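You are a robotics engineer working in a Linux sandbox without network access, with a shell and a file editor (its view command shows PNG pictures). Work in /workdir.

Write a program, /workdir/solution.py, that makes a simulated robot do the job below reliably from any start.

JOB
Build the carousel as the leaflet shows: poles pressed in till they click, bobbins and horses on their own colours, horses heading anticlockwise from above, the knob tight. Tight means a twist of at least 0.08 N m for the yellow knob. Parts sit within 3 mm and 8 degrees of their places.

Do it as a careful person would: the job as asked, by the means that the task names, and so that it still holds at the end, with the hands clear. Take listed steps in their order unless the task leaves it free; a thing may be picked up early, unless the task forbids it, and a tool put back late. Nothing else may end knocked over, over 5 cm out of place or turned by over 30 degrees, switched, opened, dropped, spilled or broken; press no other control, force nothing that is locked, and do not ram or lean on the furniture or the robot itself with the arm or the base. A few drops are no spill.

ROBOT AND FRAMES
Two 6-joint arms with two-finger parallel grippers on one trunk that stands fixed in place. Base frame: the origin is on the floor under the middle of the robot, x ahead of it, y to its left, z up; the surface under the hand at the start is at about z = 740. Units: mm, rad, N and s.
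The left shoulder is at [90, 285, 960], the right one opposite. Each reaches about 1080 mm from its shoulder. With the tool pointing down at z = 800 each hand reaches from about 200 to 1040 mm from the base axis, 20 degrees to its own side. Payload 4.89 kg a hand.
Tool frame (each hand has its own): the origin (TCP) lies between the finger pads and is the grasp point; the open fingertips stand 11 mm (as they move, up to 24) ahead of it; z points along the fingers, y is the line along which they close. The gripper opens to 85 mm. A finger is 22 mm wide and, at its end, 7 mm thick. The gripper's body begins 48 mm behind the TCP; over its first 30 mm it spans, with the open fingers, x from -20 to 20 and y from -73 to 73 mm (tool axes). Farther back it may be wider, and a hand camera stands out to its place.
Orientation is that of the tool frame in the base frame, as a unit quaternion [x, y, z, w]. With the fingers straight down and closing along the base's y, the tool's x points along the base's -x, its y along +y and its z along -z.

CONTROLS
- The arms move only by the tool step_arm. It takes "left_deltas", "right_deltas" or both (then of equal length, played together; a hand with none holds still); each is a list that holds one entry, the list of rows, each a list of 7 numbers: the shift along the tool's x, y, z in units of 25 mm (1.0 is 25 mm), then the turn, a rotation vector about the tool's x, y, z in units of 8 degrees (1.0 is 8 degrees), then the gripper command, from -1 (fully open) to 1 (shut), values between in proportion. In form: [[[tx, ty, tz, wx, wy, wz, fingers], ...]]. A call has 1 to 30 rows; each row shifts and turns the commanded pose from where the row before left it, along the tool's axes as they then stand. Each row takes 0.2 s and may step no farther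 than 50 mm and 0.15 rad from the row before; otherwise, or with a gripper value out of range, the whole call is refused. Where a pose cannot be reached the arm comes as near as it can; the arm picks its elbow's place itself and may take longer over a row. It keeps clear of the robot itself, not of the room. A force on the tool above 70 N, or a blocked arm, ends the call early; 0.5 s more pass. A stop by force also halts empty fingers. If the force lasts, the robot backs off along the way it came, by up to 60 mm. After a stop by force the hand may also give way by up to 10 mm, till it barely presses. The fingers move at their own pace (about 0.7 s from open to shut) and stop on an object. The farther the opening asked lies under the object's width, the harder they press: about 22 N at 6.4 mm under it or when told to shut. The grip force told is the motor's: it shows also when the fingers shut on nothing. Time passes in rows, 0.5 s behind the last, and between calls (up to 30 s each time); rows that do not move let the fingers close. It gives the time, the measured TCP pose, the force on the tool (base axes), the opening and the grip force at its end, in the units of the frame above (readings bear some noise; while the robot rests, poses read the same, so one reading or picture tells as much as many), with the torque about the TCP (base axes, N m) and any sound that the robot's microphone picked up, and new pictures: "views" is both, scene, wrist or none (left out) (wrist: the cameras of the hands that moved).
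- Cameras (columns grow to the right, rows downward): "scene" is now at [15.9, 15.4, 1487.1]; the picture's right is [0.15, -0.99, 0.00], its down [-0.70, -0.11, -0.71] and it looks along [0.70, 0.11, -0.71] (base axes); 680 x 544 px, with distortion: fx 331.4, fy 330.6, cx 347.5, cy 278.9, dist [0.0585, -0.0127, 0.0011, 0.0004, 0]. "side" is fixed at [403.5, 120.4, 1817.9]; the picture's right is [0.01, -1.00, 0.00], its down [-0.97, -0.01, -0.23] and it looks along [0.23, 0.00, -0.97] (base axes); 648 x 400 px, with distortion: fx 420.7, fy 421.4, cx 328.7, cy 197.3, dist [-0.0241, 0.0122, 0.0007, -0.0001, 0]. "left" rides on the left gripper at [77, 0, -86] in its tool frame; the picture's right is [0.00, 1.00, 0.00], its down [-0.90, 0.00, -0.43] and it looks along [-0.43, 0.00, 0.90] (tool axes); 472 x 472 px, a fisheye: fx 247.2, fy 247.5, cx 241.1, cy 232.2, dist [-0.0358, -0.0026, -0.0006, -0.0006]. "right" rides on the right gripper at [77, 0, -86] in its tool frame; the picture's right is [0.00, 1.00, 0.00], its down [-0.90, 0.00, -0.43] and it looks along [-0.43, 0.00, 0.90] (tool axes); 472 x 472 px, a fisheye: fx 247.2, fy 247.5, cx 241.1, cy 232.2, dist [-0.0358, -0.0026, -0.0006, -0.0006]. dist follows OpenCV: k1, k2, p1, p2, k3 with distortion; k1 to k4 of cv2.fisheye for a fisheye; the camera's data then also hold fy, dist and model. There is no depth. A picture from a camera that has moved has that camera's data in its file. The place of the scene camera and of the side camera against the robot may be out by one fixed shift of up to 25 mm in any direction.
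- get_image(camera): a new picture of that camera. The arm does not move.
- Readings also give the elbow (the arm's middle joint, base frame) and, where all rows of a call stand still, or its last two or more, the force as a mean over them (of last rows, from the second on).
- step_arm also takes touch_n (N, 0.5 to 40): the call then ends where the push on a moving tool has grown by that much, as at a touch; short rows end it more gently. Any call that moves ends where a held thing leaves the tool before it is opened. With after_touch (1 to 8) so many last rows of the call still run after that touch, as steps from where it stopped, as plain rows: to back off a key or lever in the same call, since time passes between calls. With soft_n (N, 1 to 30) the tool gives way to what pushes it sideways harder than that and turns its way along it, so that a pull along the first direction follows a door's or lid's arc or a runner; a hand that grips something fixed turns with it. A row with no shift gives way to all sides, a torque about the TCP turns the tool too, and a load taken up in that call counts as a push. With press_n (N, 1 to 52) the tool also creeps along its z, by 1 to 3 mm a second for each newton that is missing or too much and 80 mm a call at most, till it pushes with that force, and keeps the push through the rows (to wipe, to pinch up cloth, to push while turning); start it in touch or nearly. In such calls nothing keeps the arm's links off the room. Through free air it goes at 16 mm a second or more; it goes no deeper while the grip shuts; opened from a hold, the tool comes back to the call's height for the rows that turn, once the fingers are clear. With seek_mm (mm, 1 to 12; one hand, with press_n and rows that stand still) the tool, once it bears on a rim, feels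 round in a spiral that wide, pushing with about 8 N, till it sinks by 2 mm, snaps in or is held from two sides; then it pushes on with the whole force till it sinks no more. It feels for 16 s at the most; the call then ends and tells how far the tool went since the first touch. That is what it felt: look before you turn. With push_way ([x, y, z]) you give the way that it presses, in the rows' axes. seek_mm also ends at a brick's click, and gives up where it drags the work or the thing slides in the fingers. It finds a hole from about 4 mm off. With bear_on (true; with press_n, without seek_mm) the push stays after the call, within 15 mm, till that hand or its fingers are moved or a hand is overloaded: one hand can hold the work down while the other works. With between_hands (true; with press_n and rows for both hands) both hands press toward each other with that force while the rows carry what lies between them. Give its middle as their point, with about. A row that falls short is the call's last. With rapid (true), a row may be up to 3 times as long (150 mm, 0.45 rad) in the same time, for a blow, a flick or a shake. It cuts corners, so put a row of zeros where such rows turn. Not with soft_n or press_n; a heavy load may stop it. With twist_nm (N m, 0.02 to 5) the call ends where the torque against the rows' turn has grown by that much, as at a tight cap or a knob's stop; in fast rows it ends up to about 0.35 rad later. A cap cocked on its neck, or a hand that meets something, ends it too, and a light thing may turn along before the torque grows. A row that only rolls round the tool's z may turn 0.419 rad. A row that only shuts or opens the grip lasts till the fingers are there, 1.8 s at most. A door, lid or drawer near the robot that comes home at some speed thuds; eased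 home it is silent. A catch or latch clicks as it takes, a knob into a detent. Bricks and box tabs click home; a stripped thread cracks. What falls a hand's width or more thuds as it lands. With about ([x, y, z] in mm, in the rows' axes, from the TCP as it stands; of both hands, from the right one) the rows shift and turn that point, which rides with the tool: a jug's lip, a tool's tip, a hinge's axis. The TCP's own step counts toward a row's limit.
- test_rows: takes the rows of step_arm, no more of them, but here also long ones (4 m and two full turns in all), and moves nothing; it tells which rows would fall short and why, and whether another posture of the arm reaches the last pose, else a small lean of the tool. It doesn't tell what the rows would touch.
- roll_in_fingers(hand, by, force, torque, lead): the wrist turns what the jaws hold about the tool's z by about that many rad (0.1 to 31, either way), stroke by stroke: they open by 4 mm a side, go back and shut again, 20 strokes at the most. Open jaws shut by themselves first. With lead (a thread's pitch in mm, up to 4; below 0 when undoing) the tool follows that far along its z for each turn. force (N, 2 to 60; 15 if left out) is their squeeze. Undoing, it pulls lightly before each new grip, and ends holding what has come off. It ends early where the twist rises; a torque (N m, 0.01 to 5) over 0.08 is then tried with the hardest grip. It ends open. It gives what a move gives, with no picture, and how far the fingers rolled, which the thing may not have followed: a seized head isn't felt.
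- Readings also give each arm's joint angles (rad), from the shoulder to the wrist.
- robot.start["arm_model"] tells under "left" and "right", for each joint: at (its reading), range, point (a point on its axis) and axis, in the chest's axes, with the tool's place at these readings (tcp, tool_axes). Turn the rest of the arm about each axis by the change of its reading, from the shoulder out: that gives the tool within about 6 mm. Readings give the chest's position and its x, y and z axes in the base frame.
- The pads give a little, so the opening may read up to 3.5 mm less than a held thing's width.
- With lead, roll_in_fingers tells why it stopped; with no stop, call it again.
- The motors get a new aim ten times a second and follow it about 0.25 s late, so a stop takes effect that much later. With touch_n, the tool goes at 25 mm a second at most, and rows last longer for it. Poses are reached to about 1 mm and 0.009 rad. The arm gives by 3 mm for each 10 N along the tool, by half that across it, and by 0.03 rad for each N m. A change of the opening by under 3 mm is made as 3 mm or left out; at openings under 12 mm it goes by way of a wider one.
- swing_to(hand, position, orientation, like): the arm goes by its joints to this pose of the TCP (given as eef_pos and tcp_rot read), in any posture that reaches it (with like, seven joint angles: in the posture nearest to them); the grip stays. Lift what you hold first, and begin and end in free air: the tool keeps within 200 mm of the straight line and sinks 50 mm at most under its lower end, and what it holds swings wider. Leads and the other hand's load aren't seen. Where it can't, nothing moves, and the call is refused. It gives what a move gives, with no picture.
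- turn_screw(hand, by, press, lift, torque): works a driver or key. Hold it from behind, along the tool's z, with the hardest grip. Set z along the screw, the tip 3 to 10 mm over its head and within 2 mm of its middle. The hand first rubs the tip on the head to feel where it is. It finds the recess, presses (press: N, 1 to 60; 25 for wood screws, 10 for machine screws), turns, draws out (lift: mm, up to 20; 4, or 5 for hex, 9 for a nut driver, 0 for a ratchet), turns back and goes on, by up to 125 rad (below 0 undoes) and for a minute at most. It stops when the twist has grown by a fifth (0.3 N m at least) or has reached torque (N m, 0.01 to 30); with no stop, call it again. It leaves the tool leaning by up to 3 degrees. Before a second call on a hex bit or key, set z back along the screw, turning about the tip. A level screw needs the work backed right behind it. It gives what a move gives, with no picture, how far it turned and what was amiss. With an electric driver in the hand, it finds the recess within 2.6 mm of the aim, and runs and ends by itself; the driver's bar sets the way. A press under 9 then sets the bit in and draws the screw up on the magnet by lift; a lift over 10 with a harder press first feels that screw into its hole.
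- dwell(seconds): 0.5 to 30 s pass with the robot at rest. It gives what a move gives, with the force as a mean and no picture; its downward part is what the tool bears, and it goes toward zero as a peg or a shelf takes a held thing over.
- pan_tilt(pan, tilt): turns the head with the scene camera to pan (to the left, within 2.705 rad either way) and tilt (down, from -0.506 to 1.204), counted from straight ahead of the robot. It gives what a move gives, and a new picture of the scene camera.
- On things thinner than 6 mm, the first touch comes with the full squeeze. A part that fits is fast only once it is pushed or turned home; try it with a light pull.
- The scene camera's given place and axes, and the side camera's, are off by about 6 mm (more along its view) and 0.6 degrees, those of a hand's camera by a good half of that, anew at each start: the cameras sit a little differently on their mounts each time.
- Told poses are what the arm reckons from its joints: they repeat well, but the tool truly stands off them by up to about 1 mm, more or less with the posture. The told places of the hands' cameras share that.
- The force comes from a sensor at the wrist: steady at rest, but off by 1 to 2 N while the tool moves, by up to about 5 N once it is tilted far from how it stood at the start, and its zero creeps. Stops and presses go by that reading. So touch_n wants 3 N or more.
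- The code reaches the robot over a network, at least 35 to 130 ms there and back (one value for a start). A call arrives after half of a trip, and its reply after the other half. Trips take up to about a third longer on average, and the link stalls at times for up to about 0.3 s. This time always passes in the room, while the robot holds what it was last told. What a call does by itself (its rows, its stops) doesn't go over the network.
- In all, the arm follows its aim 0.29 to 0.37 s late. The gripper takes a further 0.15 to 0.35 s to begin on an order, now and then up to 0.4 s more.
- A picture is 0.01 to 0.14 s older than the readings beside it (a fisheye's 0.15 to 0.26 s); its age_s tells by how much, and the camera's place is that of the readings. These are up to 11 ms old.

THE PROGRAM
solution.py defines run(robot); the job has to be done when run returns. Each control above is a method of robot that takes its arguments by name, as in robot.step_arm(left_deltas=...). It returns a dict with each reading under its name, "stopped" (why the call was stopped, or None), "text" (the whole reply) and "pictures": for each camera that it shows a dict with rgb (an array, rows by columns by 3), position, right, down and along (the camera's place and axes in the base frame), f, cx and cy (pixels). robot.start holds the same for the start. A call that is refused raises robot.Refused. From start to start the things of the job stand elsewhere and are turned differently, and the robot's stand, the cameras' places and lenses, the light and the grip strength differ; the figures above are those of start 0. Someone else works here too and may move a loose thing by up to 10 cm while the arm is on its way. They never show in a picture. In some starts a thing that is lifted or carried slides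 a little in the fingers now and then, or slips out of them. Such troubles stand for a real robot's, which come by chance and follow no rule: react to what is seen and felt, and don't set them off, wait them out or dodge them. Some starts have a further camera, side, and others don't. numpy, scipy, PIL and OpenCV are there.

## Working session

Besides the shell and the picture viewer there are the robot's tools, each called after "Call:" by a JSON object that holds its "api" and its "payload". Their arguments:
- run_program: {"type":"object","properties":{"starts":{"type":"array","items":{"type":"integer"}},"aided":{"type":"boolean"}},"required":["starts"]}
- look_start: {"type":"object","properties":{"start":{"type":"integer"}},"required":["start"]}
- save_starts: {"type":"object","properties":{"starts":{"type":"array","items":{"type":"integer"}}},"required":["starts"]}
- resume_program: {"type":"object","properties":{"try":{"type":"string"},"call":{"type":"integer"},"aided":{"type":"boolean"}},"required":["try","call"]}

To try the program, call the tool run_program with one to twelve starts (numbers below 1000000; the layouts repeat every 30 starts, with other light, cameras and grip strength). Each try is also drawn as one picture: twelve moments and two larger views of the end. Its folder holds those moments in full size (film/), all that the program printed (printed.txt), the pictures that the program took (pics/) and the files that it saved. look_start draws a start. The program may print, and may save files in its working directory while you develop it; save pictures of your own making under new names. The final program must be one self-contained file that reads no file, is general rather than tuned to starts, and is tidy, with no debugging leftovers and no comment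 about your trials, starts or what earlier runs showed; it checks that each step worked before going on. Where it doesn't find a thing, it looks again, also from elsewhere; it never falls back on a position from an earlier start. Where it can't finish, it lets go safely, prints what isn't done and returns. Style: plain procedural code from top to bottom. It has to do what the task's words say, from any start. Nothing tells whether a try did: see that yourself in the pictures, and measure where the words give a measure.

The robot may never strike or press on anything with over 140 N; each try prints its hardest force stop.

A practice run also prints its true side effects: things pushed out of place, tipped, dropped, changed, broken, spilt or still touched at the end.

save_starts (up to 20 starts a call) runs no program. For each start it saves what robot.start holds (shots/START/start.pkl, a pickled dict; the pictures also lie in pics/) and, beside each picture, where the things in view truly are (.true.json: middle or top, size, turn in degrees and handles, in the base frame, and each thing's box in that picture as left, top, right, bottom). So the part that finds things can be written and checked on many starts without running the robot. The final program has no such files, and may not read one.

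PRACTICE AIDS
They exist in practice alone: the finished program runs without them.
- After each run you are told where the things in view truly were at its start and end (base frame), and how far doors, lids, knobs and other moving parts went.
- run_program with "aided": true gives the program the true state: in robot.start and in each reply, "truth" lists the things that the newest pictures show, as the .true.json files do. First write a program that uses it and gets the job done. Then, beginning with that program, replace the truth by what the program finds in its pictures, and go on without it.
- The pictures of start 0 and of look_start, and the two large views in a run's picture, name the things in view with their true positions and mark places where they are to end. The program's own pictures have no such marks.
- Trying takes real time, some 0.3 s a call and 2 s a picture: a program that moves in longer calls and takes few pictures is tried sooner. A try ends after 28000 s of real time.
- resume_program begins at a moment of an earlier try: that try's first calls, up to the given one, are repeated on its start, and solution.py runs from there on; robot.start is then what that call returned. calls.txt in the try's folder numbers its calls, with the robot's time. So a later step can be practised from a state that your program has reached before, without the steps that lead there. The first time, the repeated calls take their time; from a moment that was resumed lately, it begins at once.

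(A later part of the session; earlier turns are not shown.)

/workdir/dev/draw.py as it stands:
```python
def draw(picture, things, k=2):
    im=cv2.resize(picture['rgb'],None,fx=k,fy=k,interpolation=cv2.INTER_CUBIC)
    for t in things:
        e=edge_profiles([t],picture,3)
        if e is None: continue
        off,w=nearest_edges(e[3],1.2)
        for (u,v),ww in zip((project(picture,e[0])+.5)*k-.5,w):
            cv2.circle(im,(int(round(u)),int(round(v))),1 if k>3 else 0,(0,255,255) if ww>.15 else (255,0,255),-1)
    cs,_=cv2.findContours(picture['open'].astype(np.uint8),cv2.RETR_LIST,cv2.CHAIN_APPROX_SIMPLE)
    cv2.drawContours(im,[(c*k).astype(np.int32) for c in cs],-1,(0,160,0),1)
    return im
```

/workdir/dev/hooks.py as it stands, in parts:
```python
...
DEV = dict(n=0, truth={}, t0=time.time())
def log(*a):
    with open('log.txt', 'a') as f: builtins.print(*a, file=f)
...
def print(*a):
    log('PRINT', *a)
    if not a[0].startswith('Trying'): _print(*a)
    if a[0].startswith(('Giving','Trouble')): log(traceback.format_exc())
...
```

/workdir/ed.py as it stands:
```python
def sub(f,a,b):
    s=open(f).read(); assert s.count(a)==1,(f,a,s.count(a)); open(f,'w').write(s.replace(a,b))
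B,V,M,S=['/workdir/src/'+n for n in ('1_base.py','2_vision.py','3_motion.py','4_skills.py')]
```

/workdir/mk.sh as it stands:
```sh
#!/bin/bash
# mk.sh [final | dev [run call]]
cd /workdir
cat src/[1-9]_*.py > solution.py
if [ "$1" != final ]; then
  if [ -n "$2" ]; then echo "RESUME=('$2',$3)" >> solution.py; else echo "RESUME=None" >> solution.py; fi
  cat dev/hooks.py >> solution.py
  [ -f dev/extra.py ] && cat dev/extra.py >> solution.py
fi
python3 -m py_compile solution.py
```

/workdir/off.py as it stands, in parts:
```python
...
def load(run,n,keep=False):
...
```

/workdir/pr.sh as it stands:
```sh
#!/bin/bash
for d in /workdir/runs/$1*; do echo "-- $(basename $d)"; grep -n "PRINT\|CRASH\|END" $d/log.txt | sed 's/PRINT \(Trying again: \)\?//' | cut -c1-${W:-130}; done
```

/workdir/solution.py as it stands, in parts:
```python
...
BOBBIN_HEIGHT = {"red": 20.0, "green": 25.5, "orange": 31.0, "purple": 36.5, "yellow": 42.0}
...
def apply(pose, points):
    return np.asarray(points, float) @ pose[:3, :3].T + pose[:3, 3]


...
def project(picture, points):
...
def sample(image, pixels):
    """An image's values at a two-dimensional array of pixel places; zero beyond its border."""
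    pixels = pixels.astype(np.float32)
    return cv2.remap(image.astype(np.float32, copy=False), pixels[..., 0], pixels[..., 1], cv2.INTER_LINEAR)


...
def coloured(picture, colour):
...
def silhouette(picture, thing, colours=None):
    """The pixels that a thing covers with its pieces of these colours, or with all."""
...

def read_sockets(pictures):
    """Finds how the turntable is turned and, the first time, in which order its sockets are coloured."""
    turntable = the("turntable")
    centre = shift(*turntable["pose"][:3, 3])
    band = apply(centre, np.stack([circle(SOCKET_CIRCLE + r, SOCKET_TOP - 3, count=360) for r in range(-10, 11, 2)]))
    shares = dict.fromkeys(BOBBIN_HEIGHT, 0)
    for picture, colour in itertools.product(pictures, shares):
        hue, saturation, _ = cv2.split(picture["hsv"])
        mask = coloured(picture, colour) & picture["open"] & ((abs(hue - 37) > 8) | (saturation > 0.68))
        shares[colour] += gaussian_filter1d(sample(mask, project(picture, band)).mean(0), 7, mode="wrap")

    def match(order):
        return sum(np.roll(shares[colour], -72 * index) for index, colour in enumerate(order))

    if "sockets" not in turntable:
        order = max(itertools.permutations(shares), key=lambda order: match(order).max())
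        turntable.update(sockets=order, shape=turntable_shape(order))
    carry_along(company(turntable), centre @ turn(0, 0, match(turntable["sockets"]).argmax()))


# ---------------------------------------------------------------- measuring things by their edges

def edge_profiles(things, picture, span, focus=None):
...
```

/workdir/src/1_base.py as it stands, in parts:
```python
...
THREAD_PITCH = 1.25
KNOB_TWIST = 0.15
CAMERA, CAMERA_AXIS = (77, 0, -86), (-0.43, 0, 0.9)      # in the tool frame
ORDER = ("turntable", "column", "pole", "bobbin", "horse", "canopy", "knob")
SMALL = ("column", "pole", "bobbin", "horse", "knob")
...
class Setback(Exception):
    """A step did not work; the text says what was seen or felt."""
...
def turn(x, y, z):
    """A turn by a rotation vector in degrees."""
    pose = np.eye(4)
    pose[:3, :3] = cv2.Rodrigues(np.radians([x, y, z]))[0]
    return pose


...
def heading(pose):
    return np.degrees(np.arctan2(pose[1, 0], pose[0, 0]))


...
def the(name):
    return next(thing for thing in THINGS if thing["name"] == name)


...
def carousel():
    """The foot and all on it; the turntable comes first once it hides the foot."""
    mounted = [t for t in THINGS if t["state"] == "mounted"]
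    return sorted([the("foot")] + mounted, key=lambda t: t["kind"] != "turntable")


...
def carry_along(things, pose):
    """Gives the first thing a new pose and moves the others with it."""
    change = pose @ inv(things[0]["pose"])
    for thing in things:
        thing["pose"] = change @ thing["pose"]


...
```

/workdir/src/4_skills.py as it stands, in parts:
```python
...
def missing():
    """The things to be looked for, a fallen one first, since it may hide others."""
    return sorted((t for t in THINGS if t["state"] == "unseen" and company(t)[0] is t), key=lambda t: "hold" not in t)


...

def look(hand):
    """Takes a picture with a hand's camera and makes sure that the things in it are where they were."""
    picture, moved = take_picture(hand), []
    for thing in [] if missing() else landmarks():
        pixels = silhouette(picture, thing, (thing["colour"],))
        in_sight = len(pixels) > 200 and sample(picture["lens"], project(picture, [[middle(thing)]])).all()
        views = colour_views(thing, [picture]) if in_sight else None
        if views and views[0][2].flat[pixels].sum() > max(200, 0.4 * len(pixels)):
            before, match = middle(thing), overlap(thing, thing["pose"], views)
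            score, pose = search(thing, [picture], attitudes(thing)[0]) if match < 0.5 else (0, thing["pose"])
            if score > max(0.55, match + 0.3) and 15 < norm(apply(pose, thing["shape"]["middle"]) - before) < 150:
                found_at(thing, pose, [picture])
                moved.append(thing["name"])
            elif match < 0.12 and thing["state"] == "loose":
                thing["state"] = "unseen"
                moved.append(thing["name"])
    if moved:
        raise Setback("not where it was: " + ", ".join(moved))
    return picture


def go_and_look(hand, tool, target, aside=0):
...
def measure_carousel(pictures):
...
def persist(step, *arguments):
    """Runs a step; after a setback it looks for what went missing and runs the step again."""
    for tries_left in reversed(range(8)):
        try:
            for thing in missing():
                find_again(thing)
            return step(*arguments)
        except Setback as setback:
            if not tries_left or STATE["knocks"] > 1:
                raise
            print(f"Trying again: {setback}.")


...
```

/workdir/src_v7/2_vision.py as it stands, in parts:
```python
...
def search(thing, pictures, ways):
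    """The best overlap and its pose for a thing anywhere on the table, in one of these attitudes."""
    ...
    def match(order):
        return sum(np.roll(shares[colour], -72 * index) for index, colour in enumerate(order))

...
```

View /workdir/v.png

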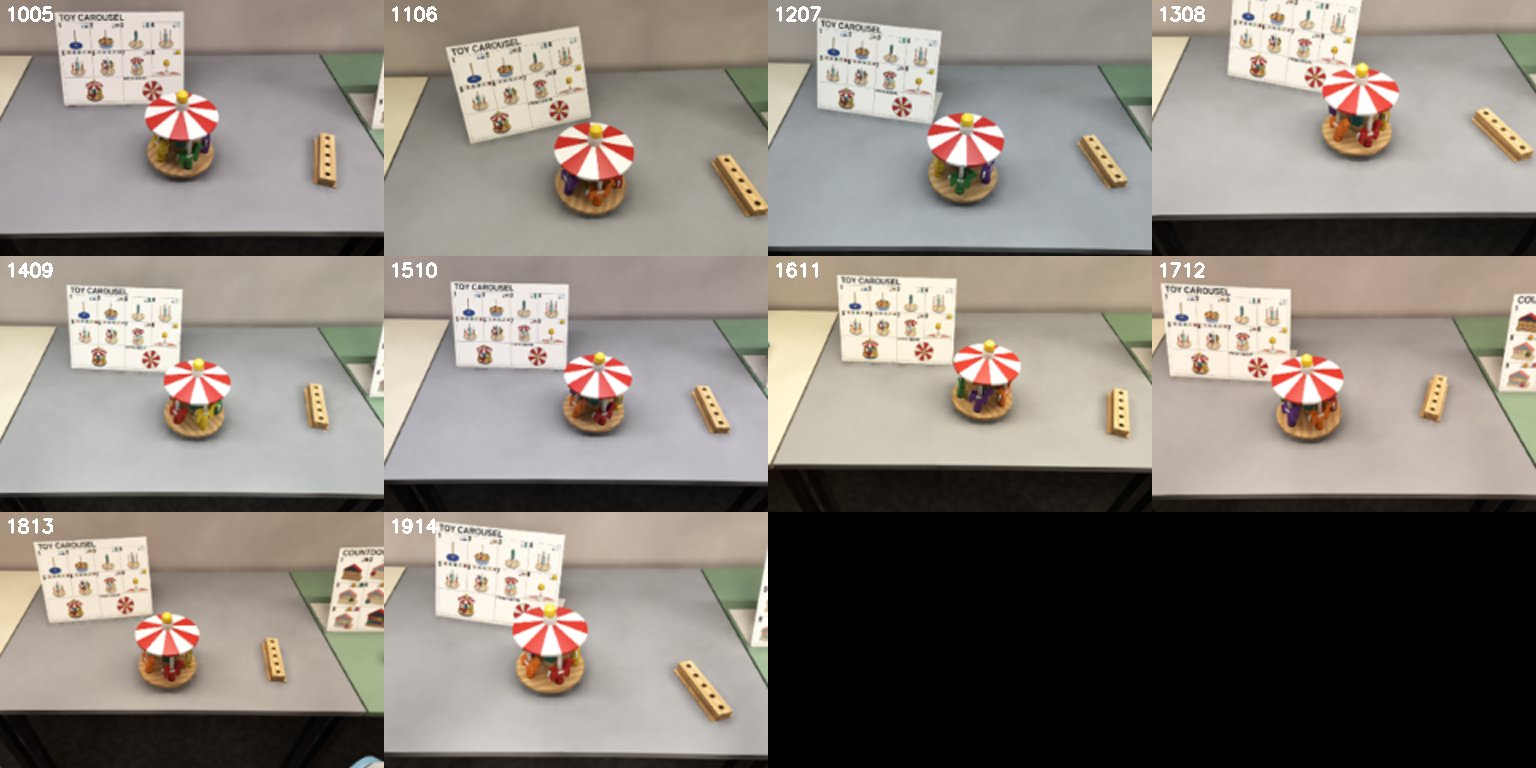

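View /workdir/v2.png

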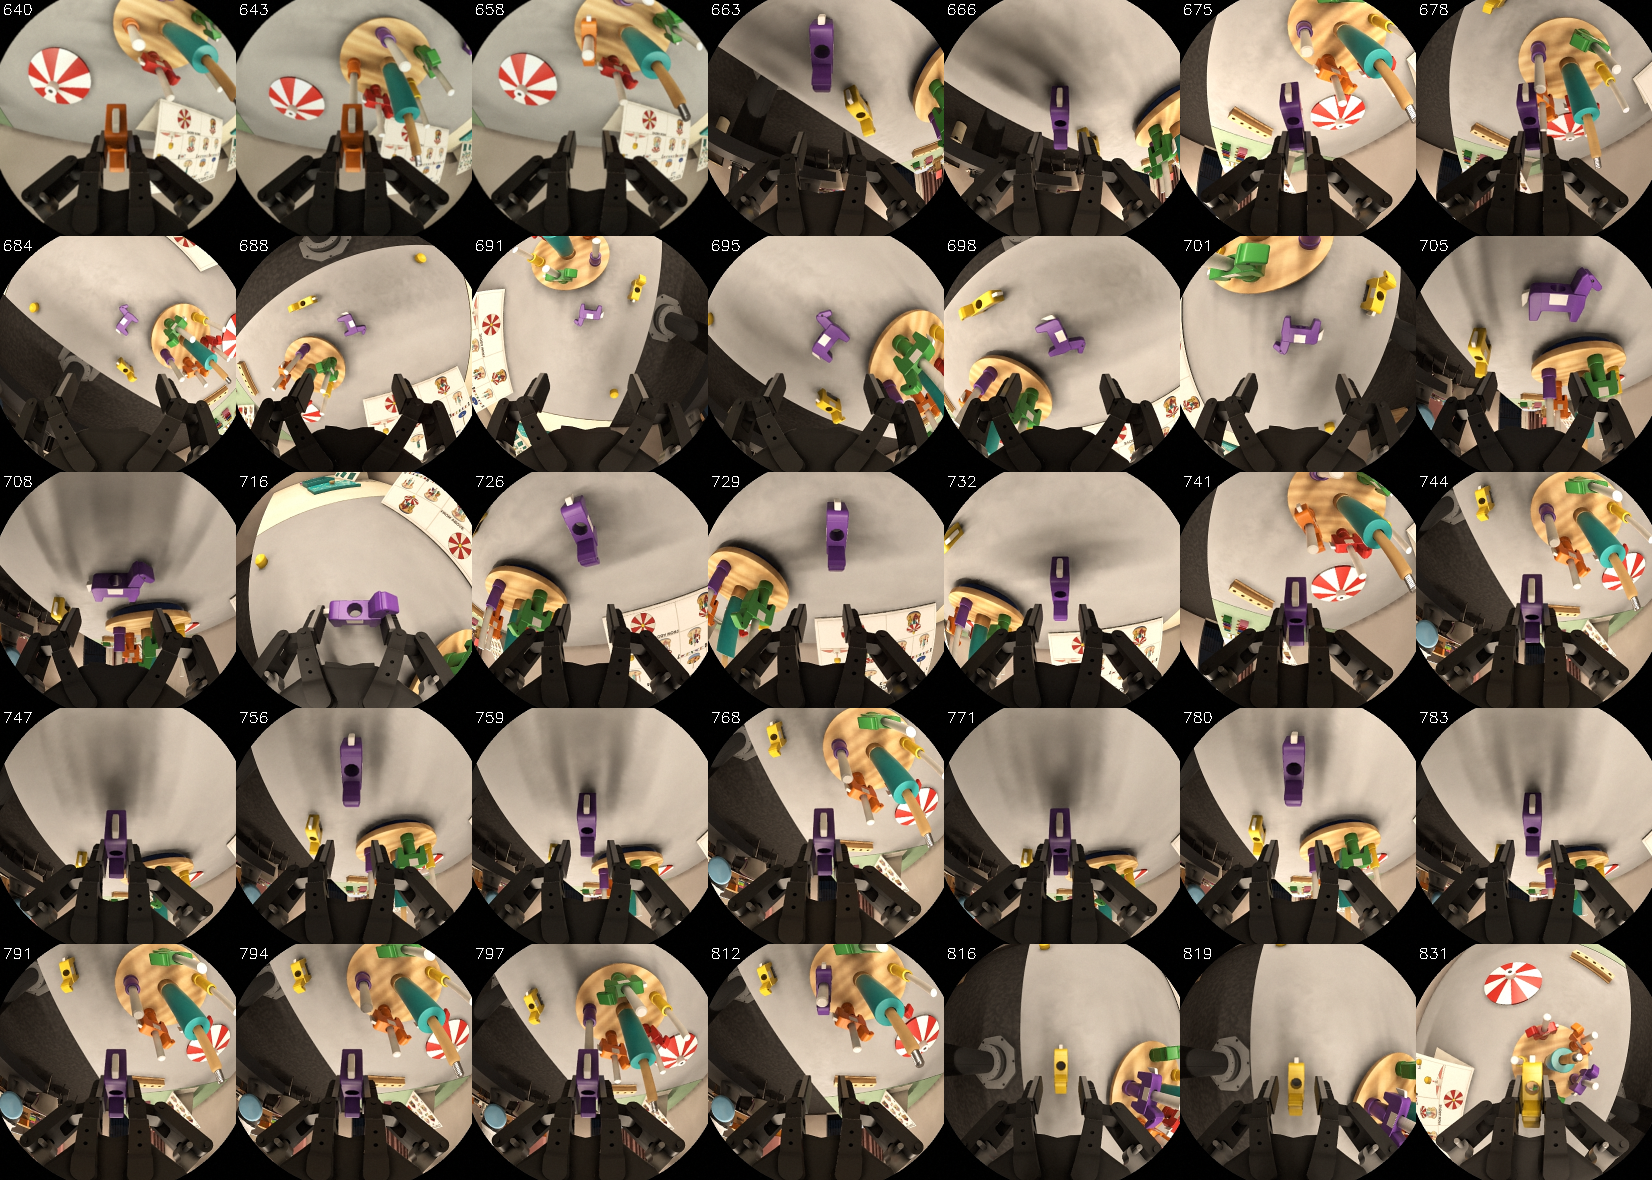

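```bash
cd /workdir; cat > t14.py <<'E'
exec(open('/workdir/off.py').read())
rng=np.random.default_rng(1); res=[]
for d in sorted(glob.glob('runs/029_*')):
    run=os.path.basename(d)
    L=[l for l in open(d+'/log.txt') if re.match(r'\s+fit turntable mounted \d+ pics \[\d+\] ',l) and int(l.split()[3])>3]
    for l in rng.choice(L,6,replace=False):
        n=int(re.search(r'pics \[(\d+)\]',l).group(1)); p=load(run,n)
        try: measure_carousel([p])
        except Setback: continue
        T=the('turntable')['pose'].copy(); a=rng.choice([-1,1])*rng.uniform(10,90)
        carry_along(carousel(),T@turn(0,0,a)); k=0
        while k<5:
            try: measure_carousel([p]); break
            except Setback: k+=1
        e=inv(T)@the('turntable')['pose']
        res.append((len(carousel()),round(a),k,round(heading(e),1),round(norm(e[:3,3]),1)))
import collections
print('retries',collections.Counter(r[2] for r in res))
print('wrong',[tuple(map(float,r)) for r in res if abs(r[3])>1.5 or r[4]>2])
E
time python3 t14.py
```

```text
retries Counter({0: 36, 1: 23, 5: 1})
wrong [(17.0, -76.0, 0.0, -71.9, 0.2), (8.0, 36.0, 0.0, 37.5, 0.2), (5.0, -34.0, 0.0, -29.7, 0.2), (12.0, -32.0, 0.0, -32.7, 0.3), (18.0, 49.0, 5.0, 62.8, 66.0), (7.0, -87.0, 0.0, -77.0, 0.0), (17.0, 68.0, 0.0, 72.2, 0.2), (8.0, -32.0, 0.0, -24.1, 0.2), (11.0, 83.0, 0.0, 72.0, 0.0), (7.0, -47.0, 0.0, -51.7, 0.2), (18.0, -61.0, 0.0, -70.3, 0.4), (14.0, -78.0, 0.0, -72.3, 0.4), (11.0, 65.0, 0.0, 72.0, 0.0), (18.0, 73.0, 0.0, 72.1, 0.4), (14.0, 74.0, 0.0, 72.2, 0.1), (14.0, -78.0, 0.0, -72.2, 0.3), (11.0, 77.0, 0.0, 72.1, 0.0), (18.0, -61.0, 0.0, -72.0, 0.6), (13.0, 87.0, 0.0, 72.0, 0.1), (10.0, -82.0, 0.0, -72.1, 0.1), (19.0, 81.0, 0.0, 90.0, 0.0), (14.0, 63.0, 0.0, 71.4, 0.4), (17.0, -71.0, 0.0, -71.7, 0.1), (12.0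, 76.0, 0.0, 72.0, 0.0), (12.0, 68.0, 0.0, 72.1, 0.1), (12.0, 44.0, 0.0, 42.6, 0.2), (6.0, -31.0, 0.0, -28.4, 0.2), (18.0, 66.0, 0.0, 72.3, 0.3), (13.0, 68.0, 0.0, 72.0, 0.1), (5.0, -33.0, 0.0, -34.0, 0.1), (12.0, -35.0, 0.0, -30.5, 0.1), (18.0, 83.0, 0.0, 72.1, 0.3), (18.0, 65.0, 0.0, 71.9, 0.2), (19.0, -50.0, 0.0, -60.0, 0.0)]
real	0m33.577s
user	0m51.058s
sys	0m0.385s
```

```bash
cd /workdir; cp -r src src_v8; cp solution.py solution_032.txt; cat > e.py <<'E'
from ed import *
sub(V,'''def read_sockets(pictures):
''','''def painted(picture, colour):
    """The pixels of a colour, less those that may be bare wood or belong to a held part."""
    hue, saturation, _ = cv2.split(picture["hsv"])
    mask = coloured(picture, colour) & picture["open"] & ((abs(hue - 37) > 8) | (saturation > 0.68))
    for load in picture["blockers"][1:]:
        mask.flat[silhouette(picture, load)] = False
    return mask


def read_sockets(pictures):
''')
sub(V,'''        hue, saturation, _ = cv2.split(picture["hsv"])
        mask = coloured(picture, colour) & picture["open"] & ((abs(hue - 37) > 8) | (saturation > 0.68))
        shares[colour] += gaussian_filter1d(sample(mask, project(picture, band)).mean(0), 7, mode="wrap")
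''','''        hits = sample(painted(picture, colour), project(picture, band))
        shares[colour] += gaussian_filter1d(hits.mean(0), 7, mode="wrap")
''')
sub(V,'''# ---------------------------------------------------------------- measuring things by their edges
''','''def colour_matches(group, pictures, angles):
    """For each angle, how well the sockets, bobbins and horses lie on their colours if the turntable,
    the first of the group, has spun by so much; one for each colour that matches fully."""
    pose = group[0]["pose"]
    spins = [pose @ turn(0, 0, angle) @ inv(pose) for angle in angles]
    matches = 0
    for colour in BOBBIN_HEIGHT:
        points = np.vstack([apply(thing["pose"], piece["skin"]) for thing in group
                            for piece in thing["shape"]["solids"] if piece["colour"] == colour])
        swept = np.stack([apply(spin, points) for spin in spins])
        matches += np.mean([sample(painted(p, colour), project(p, swept)).mean(1) for p in pictures], 0)
    return matches


# ---------------------------------------------------------------- measuring things by their edges
''')
E
python3 e.py; cat > t15.py <<'E'
exec(open('/workdir/off.py').read())
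res=[]; A=np.arange(-180,180,3)
for d in sorted(glob.glob('runs/02[789]_*'))[int(sys.argv[1])::2]:
    run=os.path.basename(d)
    for l in open(d+'/log.txt'):
        m=re.match(r'\s+fit turntable mounted (\d+) pics \[([\d, ]+)\] ',l)
        if not m or not 1<int(m.group(1))<19: continue
        P=[load(run,int(n)) for n in m.group(2).split(',')]
        t=time.time(); s=colour_matches(carousel(),P,A); t=time.time()-t
        res.append((run,m.group(2),int(m.group(1)),s,t))
pickle.dump(res,open('o%s.pkl'%sys.argv[1],'wb'))
E
export OMP_NUM_THREADS=1 OPENBLAS_NUM_THREADS=1; (python3 t15.py 0 & python3 t15.py 1; wait); python3 - <<'E'
import pickle,numpy as np
R=pickle.load(open('o0.pkl','rb'))+pickle.load(open('o1.pkl','rb')); A=np.arange(-180,180,3)
print(len(R),'time',np.mean([r[4] for r in R]))
near=np.array([r[3][abs(A)<=6].max() for r in R]); far=np.array([r[3][abs(A)>=24].max() for r in R]); best=np.array([A[r[3].argmax()] for r in R]); top=np.array([r[3].max() for r in R])
print('near',np.percentile(near,[0,1,5,50]).round(2),'far/near',np.percentile(far/near,[50,95,99,100]).round(2))
print('argmax',dict(zip(*[x.tolist() for x in np.unique(best,return_counts=True)])))
for i in np.argsort(-far/near)[:8]: print(R[i][:3],near[i].round(2),far[i].round(2),best[i])
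print([(R[i][:3],int(best[i]),round(float(top[i]/near[i]),2)) for i in np.argsort(-top/near)[:8]])
E
```

```text
1560 time 0.052540919108268545
near [0.44 0.76 1.24 1.9 ] far/near [0.28 0.48 0.55 0.67]
argmax {-6: 1, -3: 340, 0: 973, 3: 243, 6: 3}
('027_start63', '641, 644', 18) 0.64 0.43 0
('027_start63', '641', 18) 1.33 0.87 0
('029_start86', '374', 10) 1.11 0.7 3
('027_start66', '651, 654', 18) 0.55 0.34 0
('027_start66', '651', 18) 1.1 0.67 0
('029_start85', '566', 15) 0.86 0.52 -3
('029_start83', '678', 18) 1.57 0.91 0
('027_start62', '646', 18) 1.11 0.64 0
[(('027_start60', '80', 2), 0, 1.0), (('027_start60', '96', 2), -3, 1.0), (('027_start60', '96, 99', 2), 3, 1.0), (('027_start60', '112', 3), -3, 1.0), (('027_start60', '131', 3), 0, 1.0), (('027_start60', '131, 134', 3), 0, 1.0), (('027_start60', '173', 4), -3, 1.0), (('027_start60', '173, 176', 4), 0, 1.0)]
```

```bash
cd /workdir; cat > t15.py <<'E'
exec(open('/workdir/off.py').read())
res=[]; A=np.arange(-180,180,3)
for d in sorted(glob.glob('runs/02[789]_*'))[int(sys.argv[1])::2]:
    run=os.path.basename(d)
    for n in sorted(int(f[:-4]) for f in os.listdir(d+'/snap') if f[0].isdigit()):
        if n<60: continue
        p=load(run,n)
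        if the('turntable')['state']!='mounted' or the('canopy')['state']=='mounted' or p['camera']=='scene': continue
        res.append((run,n,len(carousel()),colour_matches(carousel(),[p],A)))
pickle.dump(res,open('o%s.pkl'%sys.argv[1],'wb'))
E
export OMP_NUM_THREADS=1 OPENBLAS_NUM_THREADS=1; (python3 t15.py 0 & python3 t15.py 1; wait); cat > t16.py <<'E'
import pickle,numpy as np
R=pickle.load(open('o0.pkl','rb'))+pickle.load(open('o1.pkl','rb')); A=np.arange(-180,180,3)
S=np.array([r[3] for r in R]); near=S[:,abs(A)<=3].max(1)+1e-6; top=S.max(1); best=A[S.argmax(1)]
print(len(R))
for lo,hi in ((.3,.5),(.5,.7),(.7,.9),(.9,1.1),(1.1,9)):
    k=np.flatnonzero((top>lo)&(top<=hi)); k=k[np.argsort(-(top/near)[k])]
    print(lo,hi,len(k),[(R[i][0][-2:],R[i][1],int(best[i]),round(float(top[i]),2),round(float(min(99,top[i]/near[i])),2)) for i in k[:5]])
for off in (6,9,12,15,18,24,36,72):
    n=S[:,abs(A-off)<=3].max(1); k=top>1.1
    print(off,[round(float(np.mean(top[k]>f*n[k])),2) for f in (1.15,1.25,1.4)])
E
python3 t16.py
```

```text
2836
0.3 0.5 66 [('76', 647, 27, 0.35, 1.32), ('84', 306, -6, 0.49, 1.22), ('68', 722, -45, 0.35, 1.2), ('68', 792, 24, 0.46, 1.18), ('67', 313, 9, 0.41, 1.17)]
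0.5 0.7 74 [('64', 649, -9, 0.6, 1.24), ('89', 511, 6, 0.63, 1.14), ('60', 87, -6, 0.59, 1.12), ('75', 573, 6, 0.51, 1.09), ('73', 634, -18, 0.6, 1.09)]
0.7 0.9 97 [('72', 627, 66, 0.73, 1.25), ('79', 435, -6, 0.73, 1.14), ('73', 366, 6, 0.83, 1.06), ('88', 638, -30, 0.72, 1.05), ('70', 235, -6, 0.88, 1.04)]
0.9 1.1 107 [('84', 226, -6, 0.94, 1.03), ('89', 399, 6, 1.0, 1.02), ('60', 569, 3, 1.04, 1.0), ('60', 235, 0, 1.04, 1.0), ('64', 387, 3, 1.1, 1.0)]
1.1 9 1858 [('86', 291, 6, 1.38, 1.12), ('85', 486, 6, 1.3, 1.06), ('68', 163, 6, 1.53, 1.05), ('68', 342, -6, 1.21, 1.05), ('85', 210, 6, 1.48, 1.03)]
6 [0.07, 0.0, 0.0]
9 [0.68, 0.35, 0.09]
12 [0.98, 0.86, 0.63]
15 [1.0, 0.98, 0.91]
18 [1.0, 1.0, 0.99]
24 [1.0, 1.0, 1.0]
36 [1.0, 1.0, 1.0]
72 [1.0, 1.0, 1.0]
```

```bash
cd /workdir; cat > e.py <<'E'
from ed import *
sub(S,'''def look(hand):
''','''def follow_spin(picture):
    """Turns the carousel's model after the colours in a picture. Returns whether the turntable had spun."""
    turntable, angles = the("turntable"), np.arange(-180, 180, 3)
    if turntable["state"] != "mounted" or the("canopy")["state"] not in ("loose", "held"):
        return False
    matches = colour_matches(carousel(), picture, angles)
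    spun = matches.max() > max(0.8, 1.3 * matches[abs(angles) <= 3].max())
    if spun:
        carry_along(carousel(), turntable["pose"] @ turn(0, 0, angles[matches.argmax()]))
    return spun


def look(hand):
''')
sub(S,'''    if moved:
        raise Setback("not where it was: " + ", ".join(moved))
''','''    if moved:
        raise Setback("not where it was: " + ", ".join(moved))
    if follow_spin(picture) and not missing():
        raise Setback("the turntable has spun")
''')
sub(S,"reversed(range(8))","reversed(range(TRIES))")
sub(B,"KNOB_TWIST = 0.15\n","KNOB_TWIST = 0.15\nTRIES = 14\n")
sub(V,'def colour_matches(group, pictures, angles):','def colour_matches(group, picture, angles):')
sub(V,'''        matches += np.mean([sample(painted(p, colour), project(p, swept)).mean(1) for p in pictures], 0)
''','''        matches += sample(painted(picture, colour), project(picture, swept)).mean(1)
''')
sub('t14.py','''            try: measure_carousel([p]); break''','''            try:
                if follow_spin(p): raise Setback()
                measure_carousel([p]); break''')
sub('t14.py',"int(l.split()[3])>3]","1<int(l.split()[3])<19]")
sub('t14.py',"runs/029_*","runs/02[789]_*")
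sub('t14.py',"uniform(10,90)","uniform(4,90)")
E
python3 e.py; time python3 t14.py
```

```text
retries Counter({1: 168, 0: 12})
wrong [(14.0, 16.0, 0.0, 14.6, 0.2)]
real	1m26.298s
user	2m10.440s
sys	0m1.054s
```

```bash
cd /workdir; cat > dev/extra.py <<'E'
SPINS = {'second pole': 33, 'green bobbin': -72, 'yellow bobbin': 16, 'orange horse': 72, 'canopy': -45}
_install0 = install
def install(t):
    if t['name'] in SPINS and t['name'] not in DEV and the('foot')['pose'][0, 3] < 770:
        DEV[t['name']] = 1; log('PRINT SPIN', t['name'])
        carry_along(carousel(), the('turntable')['pose'] @ turn(0, 0, SPINS[t['name']]))
    _install0(t)
E
./mk.sh dev
```

```text
(no output)
```

Call:
{"api": "run_program", "payload": {"starts": [1611,1712], "aided": true}}

```text
start 1611: the program ran to its end; ended at 1735 s after 748 calls; force stops 0; side effects: none; picture: runs/033_start1611/film.png
truly, at the start (base frame, mm): carousel foot middle [780.0, -135.0, 853.0], turned -90.0 degrees; carousel turntable middle [793.0, 113.0, 758.0], turned 91.0 degrees; centre column middle [933.0, 324.0, 792.0], turned -150.0 degrees; red bobbin middle [572.0, -469.0, 750.0], turned 52.0 degrees; red horse middle [615.0, -264.0, 769.0], turned -117.0 degrees; yellow bobbin middle [804.0, -402.0, 761.0], turned 149.0 degrees; yellow horse middle [605.0, -71.0, 769.0], turned -94.0 degrees; green bobbin middle [731.0, -299.0, 753.0], turned 171.0 degrees; green horse middle [740.0, 332.0, 769.0], turned 20.0 degrees; purple bobbin middle [653.0, -451.0, 758.0], turned -116.0 degrees; purple horse middle [627.0, 33.0, 769.0], turned -132.0 degrees; orange bobbin middle [549.0, -137.0, 755.0], turned 164.0 degrees; orange horse middle [591.0, 163.0, 769.0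], turned 135.0 degrees; striped canopy middle [979.0, -349.0, 766.0], turned -7.0 degrees; white pole middle [658.0, -534.0, 805.0], turned -111.0 degrees; white pole middle [693.0, -547.0, 805.0], turned -111.0 degrees
truly, at the end (base frame, mm): carousel foot middle [782.0, -135.0, 853.0], turned -90.0 degrees; carousel turntable middle [782.0, -135.0, 777.0], turned 150.0 degrees; centre column middle [782.0, -135.0, 848.0], turned 170.0 degrees; red bobbin middle [816.0, -74.0, 795.0], turned 77.0 degrees; red horse middle [814.0, -74.0, 821.0], turned 151.0 degrees; yellow bobbin middle [734.0, -83.0, 806.0], turned 138.0 degrees; yellow horse middle [732.0, -85.0, 843.0], turned -139.0 degrees; green bobbin middle [717.0, -164.0, 798.0], turned -149.0 degrees; green horse middle [719.0, -165.0, 827.0], turned -66.0 degrees; purple bobbin middle [790.0, -205.0, 803.0], turned -129.0 degrees; purple horse middle [791.0, -205.0, 837.0], turned 9.0 degrees; orange bobbin middle [850.0, -149.0, 801.0], turned 152.0 degrees; orange horse middle [850.0, -147.0, 832.0], turned 80.0 degrees; striped canopy middle [781.0, -135.0, 926.0], turned -20.0 degrees; white pole middle [816.0, -74.0, 832.0], turned -79.0 degrees; white pole middle [735.0, -83.0, 832.0], turned -87.0 degrees
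The carousel is built.

start 1712: the program ran to its end; ended at 1776 s after 774 calls; force stops 0; side effects: none; picture: runs/033_start1712/film.png
truly, at the start (base frame, mm): carousel foot middle [688.0, 21.0, 853.0], turned -92.0 degrees; carousel turntable middle [734.0, 224.0, 758.0], turned 2.0 degrees; centre column middle [592.0, 179.0, 792.0], turned 31.0 degrees; red bobbin middle [846.0, -38.0, 750.0], turned 129.0 degrees; red horse middle [573.0, 327.0, 769.0], turned 148.0 degrees; yellow bobbin middle [503.0, 130.0, 761.0], turned 126.0 degrees; yellow horse middle [523.0, -121.0, 769.0], turned -94.0 degrees; green bobbin middle [467.0, -86.0, 753.0], turned 109.0 degrees; green horse middle [508.0, 206.0, 769.0], turned -57.0 degrees; purple bobbin middle [485.0, -253.0, 758.0], turned -177.0 degrees; purple horse middle [719.0, 439.0, 769.0], turned -160.0 degrees; orange bobbin middle [514.0, -197.0, 755.0], turned -11.0 degrees; orange horse middle [545.0, 76.0, 769.0], turned 175.0 degrees; striped canopy middle [678.0, -199.0, 766.0], turned 179.0 degrees; white pole middle [698.0, -356.0, 805.0], turned -113.0 degrees; white pole middle [733.0, -371.0, 805.0], turned -113.0 degrees
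truly, at the end (base frame, mm): carousel foot middle [690.0, 21.0, 853.0], turned -93.0 degrees; carousel turntable middle [690.0, 20.0, 777.0], turned 2.0 degrees; centre column middle [690.0, 20.0, 848.0], turned 19.0 degrees; red bobbin middle [693.0, -49.0, 795.0], turned 139.0 degrees; red horse middle [696.0, -50.0, 821.0], turned 4.0 degrees; yellow bobbin middle [757.0, 1.0, 806.0], turned 121.0 degrees; yellow horse middle [758.0, 4.0, 843.0], turned 74.0 degrees; green bobbin middle [728.0, 78.0, 798.0], turned 101.0 degrees; green horse middle [726.0, 79.0, 827.0], turned 147.0 degrees; purple bobbin middle [647.0, 76.0, 803.0], turned -159.0 degrees; purple horse middle [645.0, 74.0, 837.0], turned -142.0 degrees; orange bobbin middle [625.0, -4.0, 801.0], turned 10.0 degrees; orange horse middle [625.0, -6.0, 832.0], turned -71.0 degrees; striped canopy middle [690.0, 21.0, 926.0], turned 100.0 degrees; white pole middle [624.0, -4.0, 832.0], turned -99.0 degrees; white pole middle [693.0, -50.0, 832.0], turned -128.0 degrees
The carousel is built.
```

```bash
cd /workdir; ./pr.sh 033; rm dev/extra.py; ./mk.sh final; grep -c "DEV\|truth" solution.py; awk 'length>120' solution.py
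```

```text
-- 033_start1611
819:The carousel is built.
821:END real 1616 cpu 108
-- 033_start1712
159:SPIN second pole
179:the turntable has spun.
349:SPIN green bobbin
358:not where it was: green bobbin.
398:the turntable has spun.
485:SPIN yellow bobbin
495:the turntable has spun.
640:SPIN orange horse
645:the turntable has spun.
779:SPIN canopy
783:the turntable has spun.
882:The carousel is built.
884:END real 1678 cpu 130
0
```

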